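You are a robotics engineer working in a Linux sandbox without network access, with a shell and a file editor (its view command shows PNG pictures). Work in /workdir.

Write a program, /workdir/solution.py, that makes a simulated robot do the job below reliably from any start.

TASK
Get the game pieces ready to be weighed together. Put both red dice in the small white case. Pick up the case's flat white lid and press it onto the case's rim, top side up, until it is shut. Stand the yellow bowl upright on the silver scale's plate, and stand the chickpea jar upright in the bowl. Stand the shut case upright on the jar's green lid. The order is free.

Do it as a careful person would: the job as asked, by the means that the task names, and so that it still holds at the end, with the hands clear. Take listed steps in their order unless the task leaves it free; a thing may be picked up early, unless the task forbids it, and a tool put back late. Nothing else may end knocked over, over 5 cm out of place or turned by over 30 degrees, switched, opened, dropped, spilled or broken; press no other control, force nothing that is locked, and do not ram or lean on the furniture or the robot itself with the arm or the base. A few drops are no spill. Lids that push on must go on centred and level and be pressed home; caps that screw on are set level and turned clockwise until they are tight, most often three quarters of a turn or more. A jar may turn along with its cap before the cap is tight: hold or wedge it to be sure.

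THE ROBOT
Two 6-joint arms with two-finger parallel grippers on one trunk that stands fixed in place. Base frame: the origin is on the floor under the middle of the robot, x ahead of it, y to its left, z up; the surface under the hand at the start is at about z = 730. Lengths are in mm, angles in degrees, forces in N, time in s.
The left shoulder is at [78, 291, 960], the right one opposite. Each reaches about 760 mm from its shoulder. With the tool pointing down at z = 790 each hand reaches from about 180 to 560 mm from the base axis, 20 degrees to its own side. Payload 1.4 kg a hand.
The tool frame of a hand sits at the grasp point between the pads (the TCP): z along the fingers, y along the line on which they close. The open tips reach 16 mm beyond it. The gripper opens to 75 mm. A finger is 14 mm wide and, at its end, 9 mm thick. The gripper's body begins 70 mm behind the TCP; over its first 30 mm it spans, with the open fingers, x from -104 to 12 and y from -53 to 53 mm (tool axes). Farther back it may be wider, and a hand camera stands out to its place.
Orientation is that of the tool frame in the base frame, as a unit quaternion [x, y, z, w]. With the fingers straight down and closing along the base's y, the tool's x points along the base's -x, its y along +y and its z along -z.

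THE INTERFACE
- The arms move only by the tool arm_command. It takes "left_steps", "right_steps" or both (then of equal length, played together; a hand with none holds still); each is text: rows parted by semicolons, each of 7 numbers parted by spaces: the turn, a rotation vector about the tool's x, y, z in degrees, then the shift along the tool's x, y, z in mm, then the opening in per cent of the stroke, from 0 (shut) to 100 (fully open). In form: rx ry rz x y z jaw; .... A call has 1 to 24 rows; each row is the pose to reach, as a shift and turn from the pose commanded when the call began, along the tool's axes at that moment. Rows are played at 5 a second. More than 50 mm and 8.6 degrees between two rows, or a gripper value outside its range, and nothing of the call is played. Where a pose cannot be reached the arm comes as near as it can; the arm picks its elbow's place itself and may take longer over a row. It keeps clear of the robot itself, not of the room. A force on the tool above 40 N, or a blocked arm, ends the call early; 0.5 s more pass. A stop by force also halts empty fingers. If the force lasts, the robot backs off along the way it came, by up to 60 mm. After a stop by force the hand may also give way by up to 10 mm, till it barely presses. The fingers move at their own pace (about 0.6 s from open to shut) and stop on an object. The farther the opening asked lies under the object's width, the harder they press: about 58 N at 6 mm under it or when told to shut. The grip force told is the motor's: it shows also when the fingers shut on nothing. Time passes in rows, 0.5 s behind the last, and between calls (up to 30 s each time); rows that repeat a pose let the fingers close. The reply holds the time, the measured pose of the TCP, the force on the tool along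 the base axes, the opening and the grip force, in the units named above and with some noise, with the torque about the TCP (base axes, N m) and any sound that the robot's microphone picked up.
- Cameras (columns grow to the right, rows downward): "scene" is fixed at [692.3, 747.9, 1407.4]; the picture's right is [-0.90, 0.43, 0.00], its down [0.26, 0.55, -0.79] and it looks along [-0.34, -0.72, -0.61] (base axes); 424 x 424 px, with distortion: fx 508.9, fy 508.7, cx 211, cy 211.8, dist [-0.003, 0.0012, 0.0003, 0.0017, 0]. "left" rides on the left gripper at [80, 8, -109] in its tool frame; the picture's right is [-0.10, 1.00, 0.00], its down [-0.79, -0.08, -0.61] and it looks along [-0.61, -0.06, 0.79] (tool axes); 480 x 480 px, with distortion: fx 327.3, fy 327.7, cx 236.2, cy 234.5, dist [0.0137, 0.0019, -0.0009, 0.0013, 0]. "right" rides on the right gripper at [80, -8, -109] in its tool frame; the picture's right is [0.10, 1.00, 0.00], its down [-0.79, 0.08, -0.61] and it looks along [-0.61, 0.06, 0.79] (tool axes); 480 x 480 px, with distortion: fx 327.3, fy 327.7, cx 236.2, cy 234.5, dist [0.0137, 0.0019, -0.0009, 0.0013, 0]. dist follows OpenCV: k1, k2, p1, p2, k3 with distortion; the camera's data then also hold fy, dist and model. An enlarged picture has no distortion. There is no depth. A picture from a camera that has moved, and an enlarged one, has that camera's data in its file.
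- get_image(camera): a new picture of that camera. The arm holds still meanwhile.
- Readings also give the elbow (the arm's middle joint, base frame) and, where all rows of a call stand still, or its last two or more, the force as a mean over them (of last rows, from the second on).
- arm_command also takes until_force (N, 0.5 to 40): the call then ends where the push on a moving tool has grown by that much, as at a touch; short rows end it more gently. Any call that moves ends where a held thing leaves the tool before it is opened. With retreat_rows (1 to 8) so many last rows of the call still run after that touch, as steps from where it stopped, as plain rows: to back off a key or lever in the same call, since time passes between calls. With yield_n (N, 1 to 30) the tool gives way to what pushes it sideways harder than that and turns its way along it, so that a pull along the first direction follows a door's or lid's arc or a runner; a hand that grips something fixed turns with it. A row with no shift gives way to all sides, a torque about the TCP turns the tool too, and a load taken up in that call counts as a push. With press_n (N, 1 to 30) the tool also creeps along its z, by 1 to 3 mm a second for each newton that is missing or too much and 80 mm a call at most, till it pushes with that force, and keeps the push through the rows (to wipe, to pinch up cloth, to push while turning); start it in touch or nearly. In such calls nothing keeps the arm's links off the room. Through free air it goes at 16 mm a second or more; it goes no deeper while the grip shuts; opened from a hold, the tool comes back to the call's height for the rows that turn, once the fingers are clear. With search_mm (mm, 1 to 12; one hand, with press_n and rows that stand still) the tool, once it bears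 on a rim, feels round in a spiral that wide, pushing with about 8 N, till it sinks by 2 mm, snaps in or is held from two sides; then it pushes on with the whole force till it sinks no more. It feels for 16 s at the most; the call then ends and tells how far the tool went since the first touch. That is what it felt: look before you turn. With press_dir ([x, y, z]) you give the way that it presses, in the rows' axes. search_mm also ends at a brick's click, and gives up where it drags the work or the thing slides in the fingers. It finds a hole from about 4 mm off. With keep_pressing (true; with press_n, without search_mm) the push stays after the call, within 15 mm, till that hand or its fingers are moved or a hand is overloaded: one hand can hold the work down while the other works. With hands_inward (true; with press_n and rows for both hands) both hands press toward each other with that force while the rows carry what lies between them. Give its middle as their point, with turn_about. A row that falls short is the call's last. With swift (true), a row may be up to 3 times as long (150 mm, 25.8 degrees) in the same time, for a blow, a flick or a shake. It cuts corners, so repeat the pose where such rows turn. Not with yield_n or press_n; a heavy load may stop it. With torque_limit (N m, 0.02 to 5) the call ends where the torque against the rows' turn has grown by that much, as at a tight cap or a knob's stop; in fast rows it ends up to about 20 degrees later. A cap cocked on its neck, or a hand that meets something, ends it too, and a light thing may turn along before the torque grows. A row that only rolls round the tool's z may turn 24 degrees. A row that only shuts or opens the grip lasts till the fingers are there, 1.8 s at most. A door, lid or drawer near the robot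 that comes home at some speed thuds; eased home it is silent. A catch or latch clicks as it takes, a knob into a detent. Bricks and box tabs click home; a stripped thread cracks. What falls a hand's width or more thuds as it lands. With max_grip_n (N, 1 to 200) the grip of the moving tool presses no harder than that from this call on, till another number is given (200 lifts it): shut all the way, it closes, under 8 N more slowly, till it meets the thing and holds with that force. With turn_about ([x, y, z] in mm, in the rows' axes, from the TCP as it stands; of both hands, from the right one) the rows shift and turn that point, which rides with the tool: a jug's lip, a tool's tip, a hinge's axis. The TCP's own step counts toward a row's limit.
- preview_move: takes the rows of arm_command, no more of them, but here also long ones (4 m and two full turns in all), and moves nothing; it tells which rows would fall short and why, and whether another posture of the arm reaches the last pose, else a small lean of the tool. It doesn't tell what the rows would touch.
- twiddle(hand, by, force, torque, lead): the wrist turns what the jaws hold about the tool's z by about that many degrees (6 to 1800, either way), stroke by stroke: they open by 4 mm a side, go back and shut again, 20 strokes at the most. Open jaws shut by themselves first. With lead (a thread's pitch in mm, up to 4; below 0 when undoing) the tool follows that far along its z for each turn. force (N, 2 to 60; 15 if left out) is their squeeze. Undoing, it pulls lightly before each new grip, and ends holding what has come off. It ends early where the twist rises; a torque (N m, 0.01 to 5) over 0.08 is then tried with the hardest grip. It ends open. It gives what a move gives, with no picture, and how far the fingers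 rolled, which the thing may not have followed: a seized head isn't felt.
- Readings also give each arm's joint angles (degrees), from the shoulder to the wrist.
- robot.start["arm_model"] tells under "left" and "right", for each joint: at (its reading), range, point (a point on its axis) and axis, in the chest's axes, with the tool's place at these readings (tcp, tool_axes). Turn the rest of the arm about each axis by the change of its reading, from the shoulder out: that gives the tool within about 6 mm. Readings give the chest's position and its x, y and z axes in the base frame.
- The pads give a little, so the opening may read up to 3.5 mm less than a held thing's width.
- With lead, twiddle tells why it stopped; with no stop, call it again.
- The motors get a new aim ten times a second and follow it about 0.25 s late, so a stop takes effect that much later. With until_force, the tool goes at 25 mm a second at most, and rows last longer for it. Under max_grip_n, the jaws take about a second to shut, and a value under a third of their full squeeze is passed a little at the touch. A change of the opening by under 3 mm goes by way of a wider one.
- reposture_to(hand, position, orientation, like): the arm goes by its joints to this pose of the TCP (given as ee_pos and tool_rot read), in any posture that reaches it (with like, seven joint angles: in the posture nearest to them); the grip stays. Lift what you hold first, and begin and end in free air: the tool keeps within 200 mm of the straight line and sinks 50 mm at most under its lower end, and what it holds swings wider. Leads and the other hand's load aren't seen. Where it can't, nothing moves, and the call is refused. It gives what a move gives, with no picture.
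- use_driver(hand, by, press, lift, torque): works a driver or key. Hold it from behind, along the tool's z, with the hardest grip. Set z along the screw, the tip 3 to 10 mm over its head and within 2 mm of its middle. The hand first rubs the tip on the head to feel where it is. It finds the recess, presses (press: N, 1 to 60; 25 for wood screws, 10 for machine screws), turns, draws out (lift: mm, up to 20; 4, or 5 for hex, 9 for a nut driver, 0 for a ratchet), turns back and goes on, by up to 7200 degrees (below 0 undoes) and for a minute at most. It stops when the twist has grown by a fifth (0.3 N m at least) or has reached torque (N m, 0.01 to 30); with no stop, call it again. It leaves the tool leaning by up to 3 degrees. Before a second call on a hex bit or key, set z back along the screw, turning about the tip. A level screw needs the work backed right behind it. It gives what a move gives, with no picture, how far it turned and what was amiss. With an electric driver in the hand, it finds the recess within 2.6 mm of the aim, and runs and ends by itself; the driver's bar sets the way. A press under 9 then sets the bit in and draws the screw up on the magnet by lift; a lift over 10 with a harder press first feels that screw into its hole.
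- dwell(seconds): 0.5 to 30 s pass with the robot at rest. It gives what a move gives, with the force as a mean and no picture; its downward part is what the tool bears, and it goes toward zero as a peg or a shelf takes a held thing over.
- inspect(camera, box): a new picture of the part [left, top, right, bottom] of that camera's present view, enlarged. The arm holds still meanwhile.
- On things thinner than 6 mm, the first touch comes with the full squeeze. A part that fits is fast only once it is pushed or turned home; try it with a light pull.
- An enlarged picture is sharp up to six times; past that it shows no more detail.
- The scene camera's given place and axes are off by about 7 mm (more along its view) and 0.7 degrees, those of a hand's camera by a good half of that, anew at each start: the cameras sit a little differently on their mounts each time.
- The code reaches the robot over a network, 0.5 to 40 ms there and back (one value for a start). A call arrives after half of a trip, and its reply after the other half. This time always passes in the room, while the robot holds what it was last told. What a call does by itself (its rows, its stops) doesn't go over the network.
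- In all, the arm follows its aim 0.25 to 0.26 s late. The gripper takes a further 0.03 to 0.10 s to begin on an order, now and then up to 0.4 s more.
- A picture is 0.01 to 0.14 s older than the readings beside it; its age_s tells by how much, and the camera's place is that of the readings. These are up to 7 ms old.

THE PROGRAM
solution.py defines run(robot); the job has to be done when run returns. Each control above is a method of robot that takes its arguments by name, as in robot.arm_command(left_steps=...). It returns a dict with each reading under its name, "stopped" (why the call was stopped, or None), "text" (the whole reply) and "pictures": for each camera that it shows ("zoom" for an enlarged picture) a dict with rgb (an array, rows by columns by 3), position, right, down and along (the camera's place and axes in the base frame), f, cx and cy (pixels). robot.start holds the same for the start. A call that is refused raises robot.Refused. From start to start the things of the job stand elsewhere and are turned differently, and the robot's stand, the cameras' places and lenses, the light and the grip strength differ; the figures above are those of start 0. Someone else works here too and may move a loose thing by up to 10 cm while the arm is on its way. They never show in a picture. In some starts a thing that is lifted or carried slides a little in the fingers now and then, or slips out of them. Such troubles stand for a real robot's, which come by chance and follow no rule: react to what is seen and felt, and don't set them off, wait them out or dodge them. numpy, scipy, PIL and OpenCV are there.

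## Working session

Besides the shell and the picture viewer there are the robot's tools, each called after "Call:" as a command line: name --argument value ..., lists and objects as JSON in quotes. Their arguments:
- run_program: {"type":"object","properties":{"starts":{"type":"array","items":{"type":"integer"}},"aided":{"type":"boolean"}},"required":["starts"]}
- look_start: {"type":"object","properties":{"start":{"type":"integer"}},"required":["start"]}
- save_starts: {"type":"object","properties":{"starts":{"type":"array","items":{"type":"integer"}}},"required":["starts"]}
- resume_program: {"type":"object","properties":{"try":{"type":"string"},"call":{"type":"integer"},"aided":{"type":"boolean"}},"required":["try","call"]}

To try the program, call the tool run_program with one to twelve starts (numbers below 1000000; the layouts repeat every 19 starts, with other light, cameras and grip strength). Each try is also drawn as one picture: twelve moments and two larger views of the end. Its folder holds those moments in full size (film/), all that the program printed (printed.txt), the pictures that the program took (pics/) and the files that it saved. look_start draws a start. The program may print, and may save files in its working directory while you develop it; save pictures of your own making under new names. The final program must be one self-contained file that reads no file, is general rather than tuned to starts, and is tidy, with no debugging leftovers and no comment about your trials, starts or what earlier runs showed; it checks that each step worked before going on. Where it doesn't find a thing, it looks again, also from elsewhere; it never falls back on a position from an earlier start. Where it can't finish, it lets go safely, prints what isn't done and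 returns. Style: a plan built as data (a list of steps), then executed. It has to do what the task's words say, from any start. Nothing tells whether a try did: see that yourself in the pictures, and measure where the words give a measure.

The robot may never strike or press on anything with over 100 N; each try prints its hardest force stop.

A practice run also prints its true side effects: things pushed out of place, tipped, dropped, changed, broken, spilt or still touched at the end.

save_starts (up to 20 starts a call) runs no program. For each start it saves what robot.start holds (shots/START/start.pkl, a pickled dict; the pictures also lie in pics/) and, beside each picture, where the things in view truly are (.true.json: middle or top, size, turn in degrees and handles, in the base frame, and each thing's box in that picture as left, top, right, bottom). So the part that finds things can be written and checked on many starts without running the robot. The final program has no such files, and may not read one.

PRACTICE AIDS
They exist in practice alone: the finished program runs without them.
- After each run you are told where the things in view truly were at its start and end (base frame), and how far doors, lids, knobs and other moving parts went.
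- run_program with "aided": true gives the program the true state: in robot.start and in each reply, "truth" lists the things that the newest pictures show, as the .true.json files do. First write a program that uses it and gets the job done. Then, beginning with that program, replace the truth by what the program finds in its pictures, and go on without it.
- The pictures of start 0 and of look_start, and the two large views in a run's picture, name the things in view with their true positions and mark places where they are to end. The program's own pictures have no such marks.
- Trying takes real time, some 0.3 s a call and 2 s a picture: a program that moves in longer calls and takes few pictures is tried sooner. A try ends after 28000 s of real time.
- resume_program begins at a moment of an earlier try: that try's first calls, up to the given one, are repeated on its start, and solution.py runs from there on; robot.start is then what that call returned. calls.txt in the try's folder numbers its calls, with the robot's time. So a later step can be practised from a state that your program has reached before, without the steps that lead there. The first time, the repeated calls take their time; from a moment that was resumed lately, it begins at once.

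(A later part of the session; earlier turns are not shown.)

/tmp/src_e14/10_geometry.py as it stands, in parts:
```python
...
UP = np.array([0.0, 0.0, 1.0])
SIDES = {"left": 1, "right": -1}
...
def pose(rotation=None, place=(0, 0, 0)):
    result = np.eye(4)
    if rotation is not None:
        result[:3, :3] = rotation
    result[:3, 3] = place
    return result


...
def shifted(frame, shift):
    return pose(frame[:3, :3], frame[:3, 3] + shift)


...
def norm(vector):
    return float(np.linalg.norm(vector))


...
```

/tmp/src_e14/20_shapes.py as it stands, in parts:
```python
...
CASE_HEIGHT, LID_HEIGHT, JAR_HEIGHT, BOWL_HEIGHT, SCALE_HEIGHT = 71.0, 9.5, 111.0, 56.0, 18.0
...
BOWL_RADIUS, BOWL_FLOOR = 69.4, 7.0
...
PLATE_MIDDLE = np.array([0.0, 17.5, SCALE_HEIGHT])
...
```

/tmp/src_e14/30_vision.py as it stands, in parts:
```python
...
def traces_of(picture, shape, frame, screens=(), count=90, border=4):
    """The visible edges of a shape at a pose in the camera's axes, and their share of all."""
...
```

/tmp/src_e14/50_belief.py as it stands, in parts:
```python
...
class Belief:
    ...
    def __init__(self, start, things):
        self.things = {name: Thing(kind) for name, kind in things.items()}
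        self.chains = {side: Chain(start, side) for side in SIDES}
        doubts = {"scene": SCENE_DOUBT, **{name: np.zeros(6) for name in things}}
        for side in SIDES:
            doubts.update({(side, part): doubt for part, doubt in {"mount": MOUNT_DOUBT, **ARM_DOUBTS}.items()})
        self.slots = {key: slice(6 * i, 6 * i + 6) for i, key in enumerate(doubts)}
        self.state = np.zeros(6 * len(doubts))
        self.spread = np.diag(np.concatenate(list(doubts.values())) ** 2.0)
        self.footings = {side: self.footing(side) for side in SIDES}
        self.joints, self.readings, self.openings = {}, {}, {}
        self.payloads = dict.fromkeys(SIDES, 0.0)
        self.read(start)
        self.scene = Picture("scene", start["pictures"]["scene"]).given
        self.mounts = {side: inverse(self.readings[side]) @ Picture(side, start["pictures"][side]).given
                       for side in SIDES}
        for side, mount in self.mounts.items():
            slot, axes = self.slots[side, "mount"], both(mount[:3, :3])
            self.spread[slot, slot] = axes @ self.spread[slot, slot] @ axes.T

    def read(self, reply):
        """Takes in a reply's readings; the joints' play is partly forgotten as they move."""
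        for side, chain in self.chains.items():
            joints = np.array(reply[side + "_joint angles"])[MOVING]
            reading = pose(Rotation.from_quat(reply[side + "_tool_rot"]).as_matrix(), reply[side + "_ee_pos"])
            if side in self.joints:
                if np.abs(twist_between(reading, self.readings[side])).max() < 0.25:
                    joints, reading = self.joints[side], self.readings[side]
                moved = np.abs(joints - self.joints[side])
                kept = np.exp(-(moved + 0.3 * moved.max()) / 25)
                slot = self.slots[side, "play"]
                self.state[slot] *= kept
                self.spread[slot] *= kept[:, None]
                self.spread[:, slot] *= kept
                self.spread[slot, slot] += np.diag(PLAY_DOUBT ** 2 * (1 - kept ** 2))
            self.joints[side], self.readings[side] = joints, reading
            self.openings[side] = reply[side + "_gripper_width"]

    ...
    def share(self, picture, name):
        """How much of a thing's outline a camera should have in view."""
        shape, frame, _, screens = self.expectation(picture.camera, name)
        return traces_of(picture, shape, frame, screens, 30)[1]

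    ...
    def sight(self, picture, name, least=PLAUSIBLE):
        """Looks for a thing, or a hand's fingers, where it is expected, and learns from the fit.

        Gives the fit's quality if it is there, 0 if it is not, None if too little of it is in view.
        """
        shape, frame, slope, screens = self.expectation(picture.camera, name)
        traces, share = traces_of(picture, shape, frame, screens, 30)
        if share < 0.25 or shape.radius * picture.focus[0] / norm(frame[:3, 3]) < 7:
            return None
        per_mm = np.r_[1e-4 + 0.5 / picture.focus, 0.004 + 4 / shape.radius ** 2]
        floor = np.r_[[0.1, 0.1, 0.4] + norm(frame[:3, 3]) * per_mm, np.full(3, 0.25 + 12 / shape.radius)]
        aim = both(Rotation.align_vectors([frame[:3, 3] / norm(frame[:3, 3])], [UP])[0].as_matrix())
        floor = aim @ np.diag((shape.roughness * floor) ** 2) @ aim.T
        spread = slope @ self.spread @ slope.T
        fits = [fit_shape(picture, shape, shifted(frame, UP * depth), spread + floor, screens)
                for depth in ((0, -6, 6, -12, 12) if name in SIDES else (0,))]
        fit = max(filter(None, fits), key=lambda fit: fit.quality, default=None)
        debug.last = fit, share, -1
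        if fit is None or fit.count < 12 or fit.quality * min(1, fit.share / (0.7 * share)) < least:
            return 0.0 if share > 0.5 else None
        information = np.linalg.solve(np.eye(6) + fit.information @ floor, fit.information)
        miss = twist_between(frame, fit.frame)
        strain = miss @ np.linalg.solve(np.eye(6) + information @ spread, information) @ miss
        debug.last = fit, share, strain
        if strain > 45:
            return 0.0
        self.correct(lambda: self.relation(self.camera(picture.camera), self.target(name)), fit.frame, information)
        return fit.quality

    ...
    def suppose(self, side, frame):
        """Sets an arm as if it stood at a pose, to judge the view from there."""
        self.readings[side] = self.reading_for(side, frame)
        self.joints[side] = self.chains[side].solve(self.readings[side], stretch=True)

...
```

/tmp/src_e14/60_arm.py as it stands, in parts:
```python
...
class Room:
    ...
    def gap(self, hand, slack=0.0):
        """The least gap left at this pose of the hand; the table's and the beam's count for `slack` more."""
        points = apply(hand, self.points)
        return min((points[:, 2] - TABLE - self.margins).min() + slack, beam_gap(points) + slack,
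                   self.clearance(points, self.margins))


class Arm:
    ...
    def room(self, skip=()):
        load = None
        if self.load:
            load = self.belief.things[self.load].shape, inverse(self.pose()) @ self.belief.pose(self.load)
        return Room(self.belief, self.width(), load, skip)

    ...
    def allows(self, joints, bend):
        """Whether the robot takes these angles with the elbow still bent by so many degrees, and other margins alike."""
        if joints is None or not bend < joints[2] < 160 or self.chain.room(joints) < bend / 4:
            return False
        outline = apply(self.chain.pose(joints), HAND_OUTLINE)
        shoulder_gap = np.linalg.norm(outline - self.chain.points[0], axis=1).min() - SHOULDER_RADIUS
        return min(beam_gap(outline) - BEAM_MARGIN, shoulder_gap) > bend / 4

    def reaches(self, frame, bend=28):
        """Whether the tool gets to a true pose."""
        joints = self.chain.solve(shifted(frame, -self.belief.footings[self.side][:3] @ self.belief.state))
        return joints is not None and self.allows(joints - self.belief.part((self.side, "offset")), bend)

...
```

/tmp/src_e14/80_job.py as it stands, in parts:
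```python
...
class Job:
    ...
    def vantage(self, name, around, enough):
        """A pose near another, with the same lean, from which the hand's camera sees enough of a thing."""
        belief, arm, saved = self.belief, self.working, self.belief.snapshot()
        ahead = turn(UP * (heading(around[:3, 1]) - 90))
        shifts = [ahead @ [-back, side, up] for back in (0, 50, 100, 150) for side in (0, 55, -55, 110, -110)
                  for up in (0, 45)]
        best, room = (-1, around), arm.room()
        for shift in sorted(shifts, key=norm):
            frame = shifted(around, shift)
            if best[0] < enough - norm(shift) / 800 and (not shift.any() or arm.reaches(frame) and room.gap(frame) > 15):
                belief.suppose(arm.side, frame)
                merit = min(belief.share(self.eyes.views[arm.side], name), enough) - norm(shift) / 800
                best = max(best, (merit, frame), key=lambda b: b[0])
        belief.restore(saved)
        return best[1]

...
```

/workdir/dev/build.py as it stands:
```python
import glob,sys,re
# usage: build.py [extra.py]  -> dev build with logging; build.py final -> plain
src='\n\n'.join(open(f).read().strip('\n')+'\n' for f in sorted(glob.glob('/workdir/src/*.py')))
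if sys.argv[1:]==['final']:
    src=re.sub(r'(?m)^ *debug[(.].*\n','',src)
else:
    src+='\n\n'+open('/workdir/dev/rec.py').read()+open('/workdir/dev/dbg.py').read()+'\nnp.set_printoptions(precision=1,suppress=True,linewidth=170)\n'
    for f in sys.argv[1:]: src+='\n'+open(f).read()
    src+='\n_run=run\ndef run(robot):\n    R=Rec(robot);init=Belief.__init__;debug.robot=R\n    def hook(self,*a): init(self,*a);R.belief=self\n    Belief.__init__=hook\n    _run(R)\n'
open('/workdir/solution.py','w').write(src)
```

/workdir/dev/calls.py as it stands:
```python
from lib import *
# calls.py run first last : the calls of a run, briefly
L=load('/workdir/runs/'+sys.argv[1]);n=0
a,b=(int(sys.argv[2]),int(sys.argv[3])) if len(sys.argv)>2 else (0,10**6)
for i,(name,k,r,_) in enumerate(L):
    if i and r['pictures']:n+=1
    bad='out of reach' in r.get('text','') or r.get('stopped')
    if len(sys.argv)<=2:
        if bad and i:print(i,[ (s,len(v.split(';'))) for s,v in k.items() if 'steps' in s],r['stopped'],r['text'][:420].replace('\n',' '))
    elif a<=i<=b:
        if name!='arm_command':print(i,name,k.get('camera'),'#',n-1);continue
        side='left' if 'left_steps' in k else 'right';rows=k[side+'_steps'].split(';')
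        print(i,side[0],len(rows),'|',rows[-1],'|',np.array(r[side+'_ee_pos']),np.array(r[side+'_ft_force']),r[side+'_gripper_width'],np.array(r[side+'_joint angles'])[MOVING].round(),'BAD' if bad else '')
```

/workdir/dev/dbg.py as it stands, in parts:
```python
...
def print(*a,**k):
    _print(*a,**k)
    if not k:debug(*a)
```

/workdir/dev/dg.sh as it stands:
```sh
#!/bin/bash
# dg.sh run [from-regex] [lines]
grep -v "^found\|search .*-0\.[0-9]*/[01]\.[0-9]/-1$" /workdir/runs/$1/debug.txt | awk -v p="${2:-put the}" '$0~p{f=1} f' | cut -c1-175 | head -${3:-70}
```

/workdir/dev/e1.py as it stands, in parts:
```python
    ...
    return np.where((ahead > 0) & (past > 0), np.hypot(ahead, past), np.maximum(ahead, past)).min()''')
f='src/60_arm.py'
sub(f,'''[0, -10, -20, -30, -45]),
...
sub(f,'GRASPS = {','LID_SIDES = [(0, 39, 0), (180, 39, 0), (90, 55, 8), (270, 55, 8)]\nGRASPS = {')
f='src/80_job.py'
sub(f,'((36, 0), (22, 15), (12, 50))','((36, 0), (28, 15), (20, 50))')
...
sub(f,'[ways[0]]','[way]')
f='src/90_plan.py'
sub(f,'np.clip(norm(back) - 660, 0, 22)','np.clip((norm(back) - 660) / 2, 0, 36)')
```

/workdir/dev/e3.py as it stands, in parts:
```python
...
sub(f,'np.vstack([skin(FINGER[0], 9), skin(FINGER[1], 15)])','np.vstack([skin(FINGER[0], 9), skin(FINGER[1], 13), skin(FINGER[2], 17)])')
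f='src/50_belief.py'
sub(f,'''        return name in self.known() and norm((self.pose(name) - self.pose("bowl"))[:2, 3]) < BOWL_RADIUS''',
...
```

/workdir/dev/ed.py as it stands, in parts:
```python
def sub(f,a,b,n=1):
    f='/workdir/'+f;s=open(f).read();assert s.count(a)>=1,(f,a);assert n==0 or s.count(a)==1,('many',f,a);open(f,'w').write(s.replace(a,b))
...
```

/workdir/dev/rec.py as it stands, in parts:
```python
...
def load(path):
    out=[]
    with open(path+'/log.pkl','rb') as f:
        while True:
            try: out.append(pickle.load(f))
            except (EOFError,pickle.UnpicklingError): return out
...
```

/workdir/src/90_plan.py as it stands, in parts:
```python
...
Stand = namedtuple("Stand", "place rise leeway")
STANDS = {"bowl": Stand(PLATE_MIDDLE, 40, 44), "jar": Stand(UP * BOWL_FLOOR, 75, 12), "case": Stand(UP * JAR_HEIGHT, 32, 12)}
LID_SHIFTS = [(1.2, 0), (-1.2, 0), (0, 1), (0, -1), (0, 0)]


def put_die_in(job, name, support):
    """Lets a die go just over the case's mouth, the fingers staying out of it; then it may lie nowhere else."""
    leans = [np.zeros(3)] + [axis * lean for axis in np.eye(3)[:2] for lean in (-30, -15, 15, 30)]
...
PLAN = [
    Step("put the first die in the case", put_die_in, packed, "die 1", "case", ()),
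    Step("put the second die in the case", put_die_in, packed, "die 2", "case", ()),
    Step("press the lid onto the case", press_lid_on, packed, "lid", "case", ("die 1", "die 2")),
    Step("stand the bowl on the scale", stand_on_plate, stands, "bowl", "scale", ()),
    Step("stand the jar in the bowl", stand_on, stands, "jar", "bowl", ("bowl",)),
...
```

```bash
cd /workdir/dev; python3 - <<'E'
from ed import *
sub('src/50_belief.py','''        for side, chain in self.chains.items():
            joints = np.array(reply''','''        for side in SIDES:
            joints = np.array(reply''')
sub('src/50_belief.py','        traces, share = traces_of(picture, shape, frame, screens, 30)\n','        share = traces_of(picture, shape, frame, screens, 30)[1]\n')
sub('src/60_arm.py','"""Whether the robot takes these angles with the elbow still bent by so many degrees, and other margins alike."""','"""Whether the robot takes these angles with the elbow bent by so many degrees, and other margins alike."""')
sub('src/80_job.py','''            frame = shifted(around, shift)
            if best[0] < enough - norm(shift) / 800 and (not shift.any() or arm.reaches(frame) and room.gap(frame) > 15):
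                belief.suppose(arm.side, frame)
                merit = min(belief.share(self.eyes.views[arm.side], name), enough) - norm(shift) / 800
''','''            frame, cost = shifted(around, shift), norm(shift) / 800
            if best[0] < enough - cost and (not shift.any() or arm.reaches(frame) and room.gap(frame) > 15):
                belief.suppose(arm.side, frame)
                merit = min(belief.share(self.eyes.views[arm.side], name), enough) - cost
''')
sub('src/90_plan.py','''STANDS = {"bowl": Stand(PLATE_MIDDLE, 40, 44), "jar": Stand(UP * BOWL_FLOOR, 75, 12), "case": Stand(UP * JAR_HEIGHT, 32, 12)}
''','''STANDS = {
    "bowl": Stand(PLATE_MIDDLE, 40, 44),
    "jar": Stand(UP * BOWL_FLOOR, 75, 12),
    "case": Stand(UP * JAR_HEIGHT, 32, 12),
}
''')
E
cd ../runs; for d in 025_*; do echo "$d rocked: $(grep rocked $d/debug.txt | awk '{printf "%s ",$2}') better: $(grep -c better $d/debug.txt) misses: $(grep -v search $d/debug.txt | grep -o '[a-z0-9 ]*-0\.[0-9]*/' | sed 's/-0.*//; s/^ *[0-9]* [lrs] //; s/^[0-9]* //' | sort | uniq -c | awk '{printf "%s%s ",$2,"x"$1}') | $(grep stands $d/debug.txt | sed 's/  stands//' | tr -d '\n')"; done; cd ../dev;  ./dg.sh 025_start103 "stand the jar" 30
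```

```text
025_start100 rocked: -0.2  better: 0 misses: x1 diex2 lidx1  |  [-0.1  8.8  0.1] 1.4 [-4.4  0.3  0.6] 0.8 [2.2 4.8 1.3] 0.7
025_start101 rocked:  better: 0 misses: x3 diex4  |  [ 0.5 -0.1  0.2] 0.3 [-1.4 -4.  -0.4] 1.4
025_start102 rocked: -1.4  better: 0 misses: x4 casex4 diex3  |  [ 0.1  0.1 -0.1] 0.2 [ 4.  -0.1  0.2] 0.6 [1.  0.6 0.6] 0.2
025_start103 rocked: -0.5 0.4  better: 0 misses: casex1 diex1  |  [ 0.2 -1.5 -0.4] 0.3 [ 2.8 -1.7  0.3] 0.5 [-0.1 -2.4  0.4] 0.5
025_start104 rocked: -0.6 1.2  better: 0 misses: x3 bowlx4 jarx1 scalex1  |  [-1.4  1.4 -0.5] 0.7 [-2.2 -3.2  0.4] 1.1 [1.5 1.1 0.9] 1.0
025_start105 rocked: 3.8 0.6  better: 0 misses:  |  [ 1.8 -0.2 -0.8] 0.7 [ 1.9 -3.5  0.9] 1.0 [-4.4 -6.6  0.4] 0.7
025_start106 rocked: -0.2  better: 0 misses: diex1  |  [-2.2  1.3 -1. ] 0.9 [ 2.1 -5.2  0.5] 0.8 [ 1.  -0.2  0.9] 0.7
025_start107 rocked: 0.1  better: 0 misses: lidx1  |  [-0.6 -0.2 -0.2] 0.5 [ 2.4 -3.   0.5] 1.1 [-0.9 -2.6  0.7] 0.8
025_start108 rocked: -1.6  better: 0 misses: casex1  |  [-0.2  6.4  0.3] 0.2 [ 4.8 -2.7  0.3] 1.4 [4.4 8.  1.2] 0.6
025_start109 rocked: -0.1  better: 0 misses: bowlx3 diex2 scalex1  |  [-2.7  1.5 -0.1] 0.5 [ 1.1 -2.1  1.1] 1.7 [2.8 1.5 0.4] 0.5
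025_start110 rocked: 1.9  better: 0 misses: diex1  |  [-3.5  2.5  0.5] 0.6 [-1.6  1.   1.2] 1.2 [3.9 4.2 1.3] 1.6
025_start111 rocked: 0.3  better: 0 misses:  |  [-2.2  0.2 -0.9] 0.4 [ 4.1 -1.9  1. ] 1.1 [4.4 2.5 1.1] 1.6
stand the jar in the bowl
pick jar right [621.2  10.5 840.4   2.7   0.  -10.   -0. ]
   #65 r jar+0.80/0.9/1
   #66 r jar+0.75/0.9/1
  at grasp [-0.4  0.6 -0.4 -0.1 -0.1  0. ] [-12.   -2.    0.6]
  width 56.0
   #67 r jar+0.82/0.8/2
  trouble: stopped in row 7 (right hand): the held thing left the tool; the commanded pose is now the measured one
   #68 s bowl+0.98/1.0/1 case+0.50/0.6/1 scale+0.73/0.7/2
   #69 r 
   #69 r 
   #70 r search jar+0.51/0.5/0
   #73 r 
   #74 s bowl+0.98/1.0/1 case-0.46/0.6/-1 scale+0.73/0.7/2
   #75 s search jar+0.81/1.0/1
stand the jar in the bowl
pick jar right [601.6  10.6 840.4   3.2  -0.  -10.    0. ]
   #76 r jar+0.80/0.9/1
   #77 r jar+0.76/0.9/1
  at grasp [-0.6 -0.7 -0.3  0.1  0.1 -0. ] [-7.  -1.8  0.3]
  width 55.7
   #78 r jar+0.80/0.8/1
   #79 r bowl+1.00/0.5/1 jar+0.58/0.8/0
   #80 s bowl+0.96/0.8/2 jar+0.91/0.6/2
   #81 r bowl+1.00/0.4/1 jar+0.65/0.8/1
   lower 8 [-2.   0.7 -2.1  0.2  0.7  0. ] [-3.2  1.3  2.7]
   bear 1 0.5 [-1.5 -0.5  5. ] ['snap']
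   #82 r bowl+1.00/0.4/0 jar+0.85/0.9/1
   #83 s bowl+0.95/0.8/2 jar+0.66/1.0/2
  stands [ 2.8 -1.7  0.3] 0.5
```

```bash
cd /workdir/dev; ./dg.sh 025_start108 "stand the case" 24;  ./dg.sh 025_start105 "stand the case" 24; n=$(grep -c . ../runs/025_start108/calls.txt); python3 calls.py 025_start108 $((n-30)) $((n-8)) | cut -c1-170
```

```text
stand the case on the jar
pick case right [526.2  37.  800.1  16.1   0.  -37.   -0. ]
   #73 r bowl+0.73/0.5/2 jar+0.58/1.0/10 case+0.88/1.0/3 scale+1.00/0.6/1
   #74 r bowl+0.54/0.6/1 jar+0.71/0.7/5 case+0.84/1.0/2 scale+1.00/0.3/2
  at grasp [ 0.1  0.7  1.4 -0.  -0.1  0.1] [-2.7 -2.3  2.3]
  width 39.8
   #75 r bowl+0.50/0.4/2 jar+0.65/0.5/5 case-0.49/0.8/-1 scale+0.71/0.7/0
   #76 r case+0.86/0.8/2
   #77 r jar+0.82/0.7/5 case+0.85/0.8/1
   #78 s jar+0.70/0.8/2 case+0.74/0.7/5
   #79 r case+0.80/0.8/1
   lower 8 [-1.1 -0.3 -2.4 -0.2  0.8 -0.1] [-6.  -1.7  1. ]
   bear 2 2.9 [-3.4 -2.3  6.2] []
   #80 r case+0.85/0.9/1
   #81 s jar+0.66/0.8/4 case+0.93/1.0/6
  stands [4.4 8.  1.2] 0.6
   #82 s bowl+0.97/0.9/1 jar+0.60/0.8/2 case+0.77/1.0/1 scale+0.89/0.5/3
the job is done
stand the case on the jar
pick case right [363.2  20.2 794.4   5.8  -0.  -10.    0. ]
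   #78 r bowl+0.90/0.5/1 jar+0.76/0.9/4 case+0.71/1.0/6 scale+0.71/0.9/4
   #79 r bowl+0.77/0.5/1 jar+0.61/1.0/2 case+0.71/1.0/3 scale+0.72/0.7/2
  at grasp [-0.5 -0.3  0.3 -0.  -0.2 -0.1] [0.  0.1 2.2]
  width 40.1
   #80 r jar+0.94/0.4/2 case+0.54/0.8/1 scale+0.65/0.8/2
   #81 r bowl+1.00/0.3/0 jar+0.90/0.8/3 case+0.83/0.9/4
   #82 s jar+0.75/0.9/3 case+0.68/0.6/5
   #83 r jar+0.77/0.5/1 case+0.76/0.9/1
   lower 6 [ 1.3  0.3 -6.7 -0.4  0.5  0.2] [-6.  -3.1 -0.2]
   bear 2 6.3 [1.2 0.3 3.6] ['snap']
   #84 r jar+0.75/0.5/3 case+0.81/0.9/1
   #85 s jar+0.77/0.8/2 case+0.87/0.9/1
  stands [-4.4 -6.6  0.4] 0.7
   #86 s bowl+1.00/0.8/3 jar+0.76/0.9/1 case+0.78/0.9/1 scale+0.92/0.9/4
the job is done
259 r 3 | 0.28 -1.45 -0.52 -10.92 -1.37 -1.80 0.00 | [475.6  16.7 836.4] [ 1.4 -0.1 -2.9] 39.8 [ 32.  36. 121. -43.  71.  -8.] 
260 get_image right # 75
261 inspect right # 76
262 r 11 | 27.58 -3.70 9.31 -87.89 -191.78 -107.19 0.00 | [ 586.2 -148.5  957.2] [ 0.6 -0.5 -2.4] 39.8 [ 13.  22. 113. -27.  80.  -4.] 
263 get_image right # 77
264 r 9 | -0.29 -1.43 0.64 -44.73 107.53 141.70 0.00 | [680.9   5.5 973.5] [-6.2 -3.1 -0.5] 39.8 [27. 51. 64. -9. 92.  0.] 
265 r 3 | 0.25 -0.02 0.13 14.47 3.94 5.52 0.00 | [682.2   9.7 961.5] [1.4 0.6 1.5] 39.8 [ 27.  52.  64. -11.  93.   1.] 
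266 r 2 | -0.05 0.18 -0.16 2.94 0.51 -0.30 0.00 | [681.2  10.7 960.1] [2.5 0.5 1.6] 39.8 [ 27.  52.  64. -11.  94.   1.] 
267 inspect scene # 78
268 get_image right # 79
269 r 2 | -0.69 0.97 0.06 0.06 0.51 4.75 0.00 | [683.4  12.1 952.3] [-6.6 -3.3 -0.9] 39.8 [ 27.  54.  62. -10.  93.   1.] 
270 r 2 | -0.13 -0.23 -0.16 -5.36 0.44 -0.71 0.00 | [684.8  13.7 959. ] [-12.   -5.3  -0.7] 39.8 [27. 54. 61. -8. 93.  1.] 
271 r 3 | -0.04 -0.01 -0.13 6.38 -0.20 1.12 0.00 | [684.8  14.2 958.8] [ 1.8 -0.4  1.7] 39.8 [27. 54. 61. -9. 93.  1.] 
272 r 3 | -0.05 0.14 -0.10 6.35 -0.46 0.97 0.00 | [683.3  12.6 950.1] [0.8 0.3 1. ] 39.8 [ 27.  54.  63. -10.  93.   1.] 
273 r 2 | 0.01 -0.10 -0.10 2.73 0.02 1.19 0.00 | [683.1  12.9 948.6] [0.  0.1 0.7] 39.8 [ 27.  54.  63. -11.  93.   1.] 
274 r 2 | 0.03 0.06 0.09 2.29 -0.19 1.08 0.00 | [683.9  13.1 945.4] [-2.4 -0.9  1.4] 39.8 [ 27.  54.  63. -11.  93.   1.] 
275 r 2 | 0.02 0.12 0.10 2.43 -0.10 0.61 0.00 | [684.2  13.3 945.3] [-2.8 -1.4  1.3] 39.8 [ 27.  54.  63. -12.  93.   1.] 
276 r 2 | 0.01 0.22 0.12 2.48 -0.14 0.41 0.00 | [684.5  13.3 945.1] [-2.2 -0.4  1.3] 39.8 [ 27.  54.  63. -12.  93.   1.] 
277 r 2 | -0.04 0.28 0.07 2.53 -0.07 0.26 0.00 | [684.9  13.2 945. ] [-6.  -1.7  1. ] 39.8 [ 27.  54.  63. -12.  93.   1.] 
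278 r 7 | 0.04 4.15 -0.18 27.33 -0.33 -0.25 0.00 | [684.5  13.7 943.9] [-1.7 -1.2  2.5] 39.8 [ 27.  55.  63. -12.  93.   1.] 
279 r 7 | 0.04 4.14 -0.18 27.10 -0.31 0.22 0.00 | [684.1  13.9 942.1] [-3.4 -2.3  6.2] 39.8 [ 27.  55.  63. -12.  93.   1.] 
280 r 9 | 0.05 -8.88 0.39 -61.48 0.19 -9.68 0.00 | [685.2  14.3 945.6] [0.8 0.3 0.6] 39.8 [ 27.  54.  64. -13.  93.   1.] 
281 r 2 | 0.00 0.00 0.00 0.00 0.00 0.00 84.00 | [684.3  13.9 943.7] [-1.7  0.5  0.1] 63.1 [ 27.  54.  64. -12.  93.   1.] 
```

```bash
cd /workdir; cat > dev/x_off.py <<'E'
# practice only: the first placing of jar and case is off
_so=stand_on;_seen=set()
def stand_off(job,name,support):
    first=name not in _seen;_seen.add(name)
    a=np.radians(job.belief.pose('scale')[0,3]*37)
    _so(job,name,support,np.array([np.cos(a),np.sin(a),0])*(16 if name=='case' else 14)*first)
PLAN[4]=PLAN[4]._replace(action=stand_off);PLAN[5]=PLAN[5]._replace(action=stand_off)
E
python3 dev/build.py dev/x_off.py
```

```text
(no output)
```

Call:
run_program --starts '[114,115,116,117,112,113]' --aided true

```text
start 114: the program ran to its end; ended at 427 s after 368 calls; force stops 0; side effects: none; picture: runs/026_start114/film.png
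truly, at the start (base frame, mm): dice middle [227.0, 29.0, 738.0], turned -3.0 degrees; small case middle [392.0, -15.0, 765.0], turned 104.0 degrees; dice middle [419.0, 227.0, 738.0], turned 85.0 degrees; bowl middle [511.0, -261.0, 758.0], turned -19.0 degrees; kitchen scale pan top [648.0, -69.0, 748.0], turned -135.0 degrees; chickpea jar middle [631.0, 216.0, 784.0], turned -16.0 degrees; chickpea jar lid middle [631.0, 216.0, 834.0], turned -16.0 degrees; small case lid middle [503.0, 107.0, 735.0], turned -135.0 degrees; kitchen scale tare button middle [536.0, -34.0, 749.0], slid to -0.0 (shut 0.0, open 2.0)
truly, at the end (base frame, mm): small case middle [651.0, -62.0, 902.0], turned 18.0 degrees; bowl middle [646.0, -66.0, 776.0], turned -72.0 degrees; kitchen scale pan top [648.0, -69.0, 748.0], turned -135.0 degrees; chickpea jar middle [647.0, -62.0, 809.0], turned -34.0 degrees; chickpea jar lid middle [647.0, -62.0, 859.0], turned -34.0 degrees
truly, parts that move: kitchen scale tare button slides from 0 (shut) to 2 (open) mm: -0 at the start, -0 to -0 on the way, -0 at the end
put the first die in the case
put the second die in the case
press the lid onto the case
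stand the bowl on the scale
stand the jar in the bowl
stand the case on the jar
  trouble: the case stands badly on the jar
stand the case on the jar
the job is done

start 115: the program ran to its end; ended at 394 s after 356 calls; force stops 0; side effects: none; picture: runs/026_start115/film.png
truly, at the start (base frame, mm): dice middle [447.0, -85.0, 738.0], turned 146.0 degrees; small case middle [416.0, -215.0, 765.0], turned 162.0 degrees; dice middle [479.0, -16.0, 738.0], turned -151.0 degrees; bowl middle [550.0, -281.0, 758.0], turned 25.0 degrees; kitchen scale pan top [647.0, -21.0, 748.0], turned -90.0 degrees; chickpea jar middle [418.0, 277.0, 784.0], turned 75.0 degrees; chickpea jar lid middle [418.0, 277.0, 834.0], turned 75.0 degrees; small case lid middle [420.0, 0.0, 735.0], turned -90.0 degrees; kitchen scale tare button middle [543.0, -76.0, 749.0], slid to -0.0 (shut 0.0, open 2.0); kitchen scale middle [629.0, -21.0, 739.0], turned -90.0 degrees
truly, at the end (base frame, mm): small case middle [660.0, -20.0, 902.0], turned -153.0 degrees; bowl middle [655.0, -20.0, 776.0], turned 34.0 degrees; kitchen scale pan top [647.0, -21.0, 748.0], turned -90.0 degrees; chickpea jar middle [658.0, -20.0, 809.0], turned 11.0 degrees; chickpea jar lid middle [658.0, -20.0, 859.0], turned 11.0 degrees
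truly, parts that move: kitchen scale tare button slides from 0 (shut) to 2 (open) mm: -0 at the start, -0 to -0 on the way, -0 at the end
put the first die in the case
put the second die in the case
press the lid onto the case
stand the bowl on the scale
stand the jar in the bowl
stand the case on the jar
  trouble: the case stands badly on the jar
stand the case on the jar
the job is done

start 116: the program ran to its end; ended at 354 s after 326 calls; force stops 0; side effects: none; picture: runs/026_start116/film.png
truly, at the start (base frame, mm): dice middle [378.0, -119.0, 738.0], turned 159.0 degrees; small case middle [324.0, -57.0, 765.0], turned 17.0 degrees; dice middle [279.0, 55.0, 738.0], turned 111.0 degrees; bowl middle [453.0, -367.0, 758.0], turned 41.0 degrees; kitchen scale pan top [572.0, -145.0, 748.0], turned -135.0 degrees; chickpea jar middle [462.0, 138.0, 784.0], turned 108.0 degrees; chickpea jar lid middle [462.0, 138.0, 834.0], turned 108.0 degrees; kitchen scale tare button middle [460.0, -110.0, 749.0], slid to -0.0 (shut 0.0, open 2.0); small case lid middle [426.0, 30.0, 735.0], turned -135.0 degrees; kitchen scale middle [559.0, -132.0, 739.0], turned -135.0 degrees
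truly, at the end (base frame, mm): small case middle [578.0, -146.0, 902.0], turned -73.0 degrees; bowl middle [569.0, -148.0, 776.0], turned 36.0 degrees; kitchen scale pan top [572.0, -145.0, 748.0], turned -135.0 degrees; chickpea jar middle [571.0, -149.0, 809.0], turned 69.0 degrees; chickpea jar lid middle [571.0, -149.0, 859.0], turned 69.0 degrees; small case lid middle [578.0, -146.0, 937.0], turned 106.0 degrees
truly, parts that move: kitchen scale tare button slides from 0 (shut) to 2 (open) mm: -0 at the start, -0 to -0 on the way, -0 at the end
put the first die in the case
put the second die in the case
press the lid onto the case
stand the bowl on the scale
stand the jar in the bowl
stand the case on the jar
  trouble: a pose is out of reach
stand the case on the jar
the job is done

start 117: the program ran to its end; ended at 439 s after 378 calls; force stops 0; side effects: none; picture: runs/026_start117/film.png
truly, at the start (base frame, mm): dice middle [430.0, -49.0, 738.0], turned -94.0 degrees; small case middle [387.0, -28.0, 765.0], turned 31.0 degrees; dice middle [542.0, 229.0, 738.0], turned -114.0 degrees; bowl middle [528.0, -289.0, 758.0], turned -14.0 degrees; kitchen scale pan top [680.0, -37.0, 748.0], turned -135.0 degrees; chickpea jar middle [759.0, 219.0, 784.0], turned 116.0 degrees; chickpea jar lid middle [759.0, 219.0, 834.0], turned 116.0 degrees; small case lid middle [535.0, 139.0, 735.0], turned -135.0 degrees; kitchen scale tare button middle [568.0, -2.0, 749.0], slid to -0.0 (shut 0.0, open 2.0)
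truly, at the end (base frame, mm): small case middle [675.0, -29.0, 902.0], turned 63.0 degrees; bowl middle [673.0, -33.0, 776.0], turned -1.0 degrees; kitchen scale pan top [680.0, -37.0, 748.0], turned -135.0 degrees; chickpea jar middle [671.0, -30.0, 809.0], turned 88.0 degrees; chickpea jar lid middle [671.0, -30.0, 859.0], turned 88.0 degrees
truly, parts that move: kitchen scale tare button slides from 0 (shut) to 2 (open) mm: -0 at the start, -0 to -0 on the way, -0 at the end
put the first die in the case
put the second die in the case
press the lid onto the case
stand the bowl on the scale
stand the jar in the bowl
stand the case on the jar
  trouble: the case stands badly on the jar
stand the case on the jar
the job is done

start 112: the program ran to its end; ended at 426 s after 376 calls; force stops 0; side effects: none; picture: runs/026_start112/film.png
truly, at the start (base frame, mm): dice middle [397.0, -42.0, 738.0], turned -159.0 degrees; small case middle [364.0, 38.0, 765.0], turned 122.0 degrees; dice middle [416.0, 195.0, 738.0], turned 171.0 degrees; bowl middle [368.0, -243.0, 758.0], turned 15.0 degrees; kitchen scale pan top [658.0, -59.0, 748.0], turned -135.0 degrees; chickpea jar middle [620.0, 268.0, 784.0], turned -39.0 degrees; chickpea jar lid middle [620.0, 268.0, 834.0], turned -39.0 degrees; small case lid middle [512.0, 116.0, 735.0], turned -135.0 degrees; kitchen scale tare button middle [545.0, -25.0, 749.0], slid to -0.0 (shut 0.0, open 2.0); kitchen scale middle [645.0, -47.0, 739.0], turned -135.0 degrees
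truly, at the end (base frame, mm): small case middle [657.0, -52.0, 902.0], turned 20.0 degrees; bowl middle [659.0, -56.0, 776.0], turned -11.0 degrees; kitchen scale pan top [658.0, -59.0, 748.0], turned -135.0 degrees; chickpea jar middle [658.0, -53.0, 809.0], turned -71.0 degrees; chickpea jar lid middle [658.0, -53.0, 859.0], turned -71.0 degrees
truly, parts that move: kitchen scale tare button slides from 0 (shut) to 2 (open) mm: -0 at the start, -0 to -0 on the way, -0 at the end
put the first die in the case
put the second die in the case
press the lid onto the case
stand the bowl on the scale
stand the jar in the bowl
stand the case on the jar
  trouble: the case stands badly on the jar
stand the case on the jar
the job is done

start 113: the program ran to its end; ended at 702 s after 661 calls; force stops 0; side effects: none; picture: runs/026_start113/film.png
truly, at the start (base frame, mm): dice middle [383.0, 57.0, 738.0], turned -177.0 degrees; small case middle [418.0, -2.0, 765.0], turned 14.0 degrees; dice middle [537.0, 180.0, 738.0], turned 132.0 degrees; bowl middle [580.0, -249.0, 758.0], turned -112.0 degrees; kitchen scale pan top [736.0, -51.0, 748.0], turned -135.0 degrees; chickpea jar middle [778.0, 279.0, 784.0], turned 139.0 degrees; chickpea jar lid middle [778.0, 279.0, 834.0], turned 139.0 degrees; small case lid middle [590.0, 124.0, 735.0], turned -135.0 degrees; kitchen scale tare button middle [624.0, -17.0, 749.0], slid to -0.0 (shut 0.0, open 2.0)
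truly, at the end (base frame, mm): small case middle [710.0, -54.0, 902.0], turned -64.0 degrees; bowl middle [709.0, -57.0, 776.0], turned -79.0 degrees; kitchen scale pan top [736.0, -51.0, 748.0], turned -135.0 degrees; chickpea jar middle [708.0, -54.0, 809.0], turned 107.0 degrees; chickpea jar lid middle [708.0, -54.0, 859.0], turned 107.0 degrees
truly, parts that move: kitchen scale tare button slides from 0 (shut) to 2 (open) mm: -0 at the start, -0 to -0 on the way, -0 at the end
put the first die in the case
put the second die in the case
press the lid onto the case
  trouble: the lid did not snap home
press the lid onto the case
stand the bowl on the scale
stand the jar in the bowl
stand the case on the jar
  trouble: the case stands badly on the jar
stand the case on the jar
the job is done
```

```bash
cd /workdir/dev; ./dg.sh 026_start113 "press the lid" 100 | cut -c1-165;  ./dg.sh 026_start116 "stand the case" 18
```

```text
press the lid onto the case
pick lid left [551.8 -17.8 748.9 -27.2   0.    6.    0. ]
   #40 l lid+0.74/1.0/1 scale+0.84/0.8/2
   #41 l lid+0.73/1.0/1
   #42 l lid+0.69/1.0/3 scale+0.77/0.7/4
   #43 l lid+0.71/1.0/1
  at grasp [-0.2 -0.   0.  -0.1  0.1 -0.2] [-6.6  2.8  1.3]
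   TRUTH lid [590, 124, 735] yaw -135 tilt 0 err [-0.9  2.7 -0. ]
   bear 2 0.4 [-4.2  1.7  5.5] []
   touch -0.0
  width 56.9
   #44 l lid+0.57/1.0/1 scale+0.96/0.6/2
   #45 l lid+0.56/1.0/0
   TRUTH lid [590, 124, 769] yaw -135 tilt 0 err [-1.9  3.3  0.4]
   #46 l bowl+0.83/0.3/1 case+0.81/1.0/2 lid+0.59/1.0/3
   #47 l case+0.81/1.0/3 lid+0.57/1.0/4
   #48 l bowl+0.93/0.3/1 case+0.73/0.8/3 lid+0.63/1.0/1
   #49 l case+0.76/0.8/2 lid+0.58/1.0/0
   #50 s case+0.78/0.4/2
   #51 l bowl+0.93/0.3/0 case+0.84/0.7/2 lid+0.68/1.0/0
   #52 l case+0.87/0.7/1 lid+0.56/1.0/3
   TRUTH case [418, -2, 765] yaw 14 tilt 0 err [-1.4  3.1  0.3] | lid [418, 2, 820] yaw -167 tilt 0 err [-1.2 -1.5 -1.3]
   lower 10 [-1.1  0.7 -0.9  0.2  0.1 -0.1] [-2.2  0.9  4.7]
   bear 6 1.9 [-0.4  0.7 14.8] []
   TRUTH lid [420, -1, 805] yaw -166 tilt 1 err [-2.3  0.4 -3.8] | case [419, -3, 765] yaw 15 tilt 1 err [-2.4  4.1  0.3]
   rocked -1.8 [0. 0. 0.]
   #53 l bowl+0.93/0.3/0 case+0.80/0.8/3 lid+0.65/1.0/2
   #54 l case+0.82/0.7/3 lid+0.51/1.0/0
   #55 s case+0.67/0.4/3
   #56 l bowl+0.86/0.3/1 case+0.86/0.7/2 lid+0.64/1.0/0
   #57 l case+0.89/0.7/2 lid+0.53/1.0/2
   TRUTH case [419, -3, 765] yaw 15 tilt 0 err [-2.   3.2  0.3] | lid [421, -1, 823] yaw -167 tilt 1 err [-1.4  0.3 -2.3]
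   lower 8 [-0.6  0.9 -0.7  0.4  0.1  0.1] [-4.2  2.2  2.5]
   bear 7 4.0 [ 0.7 -0.9 15.3] []
   TRUTH lid [423, -10, 804] yaw -167 tilt 3 err [-1.2  2.6 -4.6] | case [422, -8, 767] yaw 13 tilt 8 err [-5.   8.2 -1.7]
   rocked -8.1 [ 1.2  0.3 -0. ]
   #58 l bowl+0.93/0.3/1 case+0.89/0.8/2 lid+0.59/1.0/3
   #59 l case+0.92/0.7/2 lid+0.54/1.0/0
   #60 s case+0.57/0.4/5
   #61 l bowl+0.90/0.3/1 case+0.91/0.7/3 lid+0.57/1.0/0
   #62 l case+0.89/0.7/2 lid+0.55/1.0/2
   TRUTH case [419, -5, 765] yaw 14 tilt 0 err [-1.4  4.4  0.3] | lid [421, -1, 822] yaw -167 tilt 0 err [-1.1 -0.1 -2.4]
   lower 9 [-0.4  0.8 -0.6  0.1  0.1  0.1] [-3.7  2.6  2.4]
   bear 6 1.8 [ 1.6 -0.6 15.2] []
   TRUTH lid [421, -4, 805] yaw -167 tilt 1 err [-1.1  1.6 -4.1] | case [420, -6, 765] yaw 14 tilt 1 err [-2.4  5.4  0.3]
   rocked -1.5 [ 1.3 -0.4 -0. ]
   #63 l bowl+0.89/0.3/0 case+0.90/0.7/3 lid+0.61/1.0/1
   #64 l case+0.90/0.7/2 lid+0.56/1.0/0
   #65 s case+0.67/0.5/5
   #66 l bowl+0.93/0.3/1 case+0.89/0.7/1 lid+0.57/1.0/0
   #67 l case+0.89/0.7/1 lid+0.55/1.0/2
   TRUTH case [420, -6, 765] yaw 14 tilt 0 err [-2.1  4.1  0.3] | lid [418, -1, 820] yaw -167 tilt 1 err [-0.6  0.2 -3. ]
   lower 10 [-2.3  1.9  0.   0.4  0.4 -0.2] [-1.7  0.7  3.8]
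   bear 6 1.7 [-1.8  0.5 14.1] []
   TRUTH lid [422, -5, 805] yaw -167 tilt 1 err [-2.1  1.5 -4.4] | case [420, -7, 765] yaw 14 tilt 1 err [-2.1  5.1  0.3]
   rocked -2.9 [-0.2  1.   0. ]
   #68 l bowl+0.93/0.3/0 case+0.90/0.7/3 lid+0.59/1.0/1
   #69 l case+0.85/0.7/2 lid+0.52/1.0/1
   #70 s case+0.68/0.4/3
   #71 l bowl+0.89/0.3/1 case+0.85/0.7/0 lid+0.59/1.0/1
   #72 l case+0.85/0.7/1 lid+0.55/1.0/0
   TRUTH case [420, -7, 765] yaw 15 tilt 0 err [-1.7  4.4  0.3] | lid [421, -1, 821] yaw -167 tilt 1 err [-2.6 -1.8 -3. ]
   lower 8 [-0.6  1.9 -0.2  0.3  0.2  0.2] [-4.7  3.5  3.2]
   bear 7 4.2 [-3.8  2.1 15. ] []
   TRUTH lid [424, -14, 804] yaw -167 tilt 2 err [-2.3  2.7 -5.2] | case [423, -13, 767] yaw 13 tilt 9 err [-4.7 10.4 -1.7]
   rocked -9.0 [-0.1  0.3 -0. ]
  trouble: the lid did not snap home
   #73 s bowl+0.87/1.0/3 jar+0.94/1.0/2 case+0.81/0.7/2 scale+0.87/1.0/4
press the lid onto the case
   #74 l bowl+0.81/0.3/1 case+0.87/0.8/3 lid+0.66/1.0/0
   #75 l case+0.88/0.9/4 lid+0.55/1.0/0
   #76 l bowl+0.89/0.3/1 case+0.81/0.8/3 lid+0.60/1.0/0
   #77 l case+0.91/0.8/2 lid+0.56/1.0/2
   #78 s case+0.59/0.4/3
   #79 l bowl+0.92/0.3/1 case+0.84/0.7/1 lid+0.60/1.0/1
   #80 l case+0.86/0.7/1 lid+0.55/1.0/2
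   TRUTH case [418, -7, 765] yaw 13 tilt 0 err [-0.2  3.9  0.3] | lid [419, -3, 824] yaw -168 tilt 1 err [-0.7 -0.1 -3.6]
   lower 6 [ 1.1 -0.3 -0.7 -0.2 -0.1  0.1] [-2.8  2.1  1.3]
   bear 9 5.5 [ 0.4 -1.  17. ] []
   TRUTH lid [421, -10, 803] yaw -168 tilt 5 err [-1.3  1.7 -5.4] | case [420, -11, 767] yaw 13 tilt 6 err [-2.2  7.9 -1.7]
   rocked -5.2 [0. 0. 0.]
   #81 l bowl+0.88/0.3/1 case+0.86/0.7/3 lid+0.67/1.0/4
   #82 l case+0.90/0.7/2 lid+0.55/1.0/1
   #83 s case+0.65/0.5/4
   #84 l case+0.90/0.7/4 lid+0.66/1.0/0
   #85 l case+0.94/0.7/2 lid+0.55/1.0/0
   TRUTH case [417, -8, 765] yaw 12 tilt 0 err [-0.   4.5  0.3] | lid [418, -4, 821] yaw -168 tilt 1 err [-1.1 -0.4 -2.2]
   lower 8 [-1.1  0.4 -0.6  0.1  0.  -0.4] [ 0.2 -0.7  1. ]
   bear 6 2.1 [-2.7  2.1 14.4] []
   TRUTH lid [419, -6, 805] yaw -168 tilt 1 err [-1.4  0.3 -4.4] | case [417, -9, 765] yaw 12 tilt 1 err [-0.   5.5  0.3]
   rocked -1.5 [ 0.2 -0.7 -0. ]
   #86 l case+0.81/0.7/1 lid+0.64/1.0/0
   #87 l case+0.89/0.7/1 lid+0.57/1.0/0
   #88 s case+0.68/0.4/3
   #89 l case+0.88/0.6/1 lid+0.64/1.0/0
   #90 l case+0.90/0.6/1 lid+0.54/1.0/0
   TRUTH case [417, -9, 765] yaw 12 tilt 0 err [-0.2  5.2  0.3] | lid [416, -5, 820] yaw -169 tilt 1 err [-0.3  0.9 -2.9]
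   lower 6 [ 0.1  0.8 -0.5  0.1  0.2 -0. ] [ 0.4 -0.5  1.8]
   bear 8 3.6 [-0.2  0.2 16.2] []
   TRUTH lid [419, -13, 804] yaw -169 tilt 3 err [-0.3  3.6 -4.6] | case [418, -12, 766] yaw 12 tilt 6 err [-1.2  8.2 -0.7]
stand the case on the jar
pick case right [353.4  42.  794.4 -24.5  -0.  -10.    0. ]
   #74 r bowl+0.83/0.6/2 jar+0.53/0.5/12 case+0.63/1.0/4 scale+0.68/0.8/4
  trouble: a pose is out of reach
   #75 s bowl+1.00/0.8/4 jar+0.74/1.0/2 case+0.54/1.0/1 scale+0.92/0.9/3
stand the case on the jar
pick case right [358.2  40.4 794.4  67.   -0.  -10.    0. ]
   #76 r case+0.60/1.0/4
   #77 r case+0.53/1.0/1
  at grasp [ 0.2  0.6  0.2  0.3 -0.1 -0.1] [-2.4 -0.6  0.2]
   TRUTH case [325, -56, 765] yaw 17 tilt 0 err [ 5.  -4.2  0.3]
  width 57.2
   #78 r case+0.79/1.0/0
   TRUTH case [324, -56, 799] yaw 17 tilt 1 err [ 5.3 -5.   0.1]
   #79 r jar+0.85/0.7/3 case+0.75/1.0/0
   #80 s jar+0.79/0.9/3 case+0.82/0.8/4
   #81 r jar+0.67/0.4/0 case+0.79/1.0/1
   TRUTH jar [570, -149, 809] yaw 69 tilt 0 err [ 9.1 -0.7  1.3] | case [572, -148, 915] yaw -73 tilt 0 err [ 7.7 -2.2  2.4]
```

```bash
cd /workdir/dev; cat t_o4.py; python3 t_o4.py 026_start113 "[(47,'lid'),(52,'lid'),(52,'case'),(45,'lid')]"; python3 - <<'E'
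from lib import *
L=load('/workdir/runs/026_start116')
for i,(n,k,r,_) in enumerate(L):
    if 'out of reach' in r.get('text',''):print(i,r['text'][:500])
E
```

```text
from lib import *
# t_o4.py run '[(idx,name)]': raw fit with per-edge goodness
import types
st,P=pictures_of(sys.argv[1]);ims=[]
for j,name in eval(sys.argv[2]):
    B,p=restore(st,P[j]);sh,fr,sl,sc=B.expectation(p.camera,name);B.loosen(name,.25*STANDING);sp=sl@B.spread@sl.T
    v=B.sight(p,name);fit=debug.last[0];print(j,name,v,debug.last[1:],'sd',np.sqrt(np.diag(sp)),'fit',twist_between(fr,fit.frame),round(fit.quality,2),fit.count,round(fit.share,2))
    zoom=p.focus[0]/fit.frame[2,3]
    for t in traces_of(p,sh,fit.frame,sc)[0]:
        o,w=p.offsets(t,max(2,.8*zoom),.8);print('    ',t.edge.kind,len(o),round(((w>0)&(abs(o)<.55*max(2,.8*zoom))).mean(),2),np.median(w).round(2))
    a=closeup(B,p,name,560,fit.frame);cv2.putText(a,f'{j} {name}',(5,25),0,.8,(0,0,255),2);ims+=[a]
montage(ims,3,520)
47 lid 0.5467289719626168 (np.float64(0.9722222222222222), np.float64(8.498395038597502)) sd [0.34 0.39 1.08 0.6  0.72 0.5 ] fit [-0.06  0.5   1.02  2.33  0.27 -0.11] 0.55 117 0.98
     solid 82 0.87 0.93
     brow 38 0.0 0.0
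     face 90 0.67 0.65
52 lid 0.5483870967741935 (np.float64(0.9722222222222222), np.float64(5.977960575892929)) sd [0.36 0.4  1.09 0.63 0.63 0.49] fit [ 0.14  0.55  0.03  1.98 -0.25 -0.11] 0.55 119 1.0
     solid 88 0.97 0.93
     brow 38 0.0 0.0
     face 90 0.53 0.65
52 case 0.8613861386138614 (np.float64(0.7083333333333334), np.float64(1.4066129921946653)) sd [0.52 0.62 1.15 0.19 0.52 0.36] fit [ 0.15  0.19 -1.15  0.76 -0.03 -0.21] 0.86 87 0.7
     face 46 0.89 0.72
     solid 55 0.87 0.83
45 lid 0.5566037735849056 (np.float64(0.9722222222222222), np.float64(0.5514833708543663)) sd [0.43 0.42 1.47 0.74 1.18 0.76] fit [ 0.05  0.25  0.6  -0.14  0.17  0.27] 0.56 118 0.98
     solid 85 0.74 0.79
     brow 37 0.08 0.29
     face 90 0.69 0.65
233 time: 287.2
left_ee_pos: [256.3, 440.0, 999.8]
left_tool_rot: [-0.246, 0.966, 0.029, 0.08]
left_ft_force: [0.3, 0.3, 0.0]
left_torque: [0.07, 0.01, -0.02]
left_gripper_width: 75.2
left_gripper_force: 0.0
left_joint angles: [-34.4, -6.1, 0.0, 104.9, 71.4, 90.0, -5.9]
left_elbow: [54.3, 295.5, 1222.6]
right_ee_pos: [297.0, -87.1, 824.7]
right_tool_rot: [-0.149, 0.94, 0.012, 0.307]
right_ft_force: [-1.6, 0.7, 0.6]
right_torque: [-0.03, 0.01, 0.0]
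right_gripper_width: 62.8
right_gripper_force: 0.1
r
```

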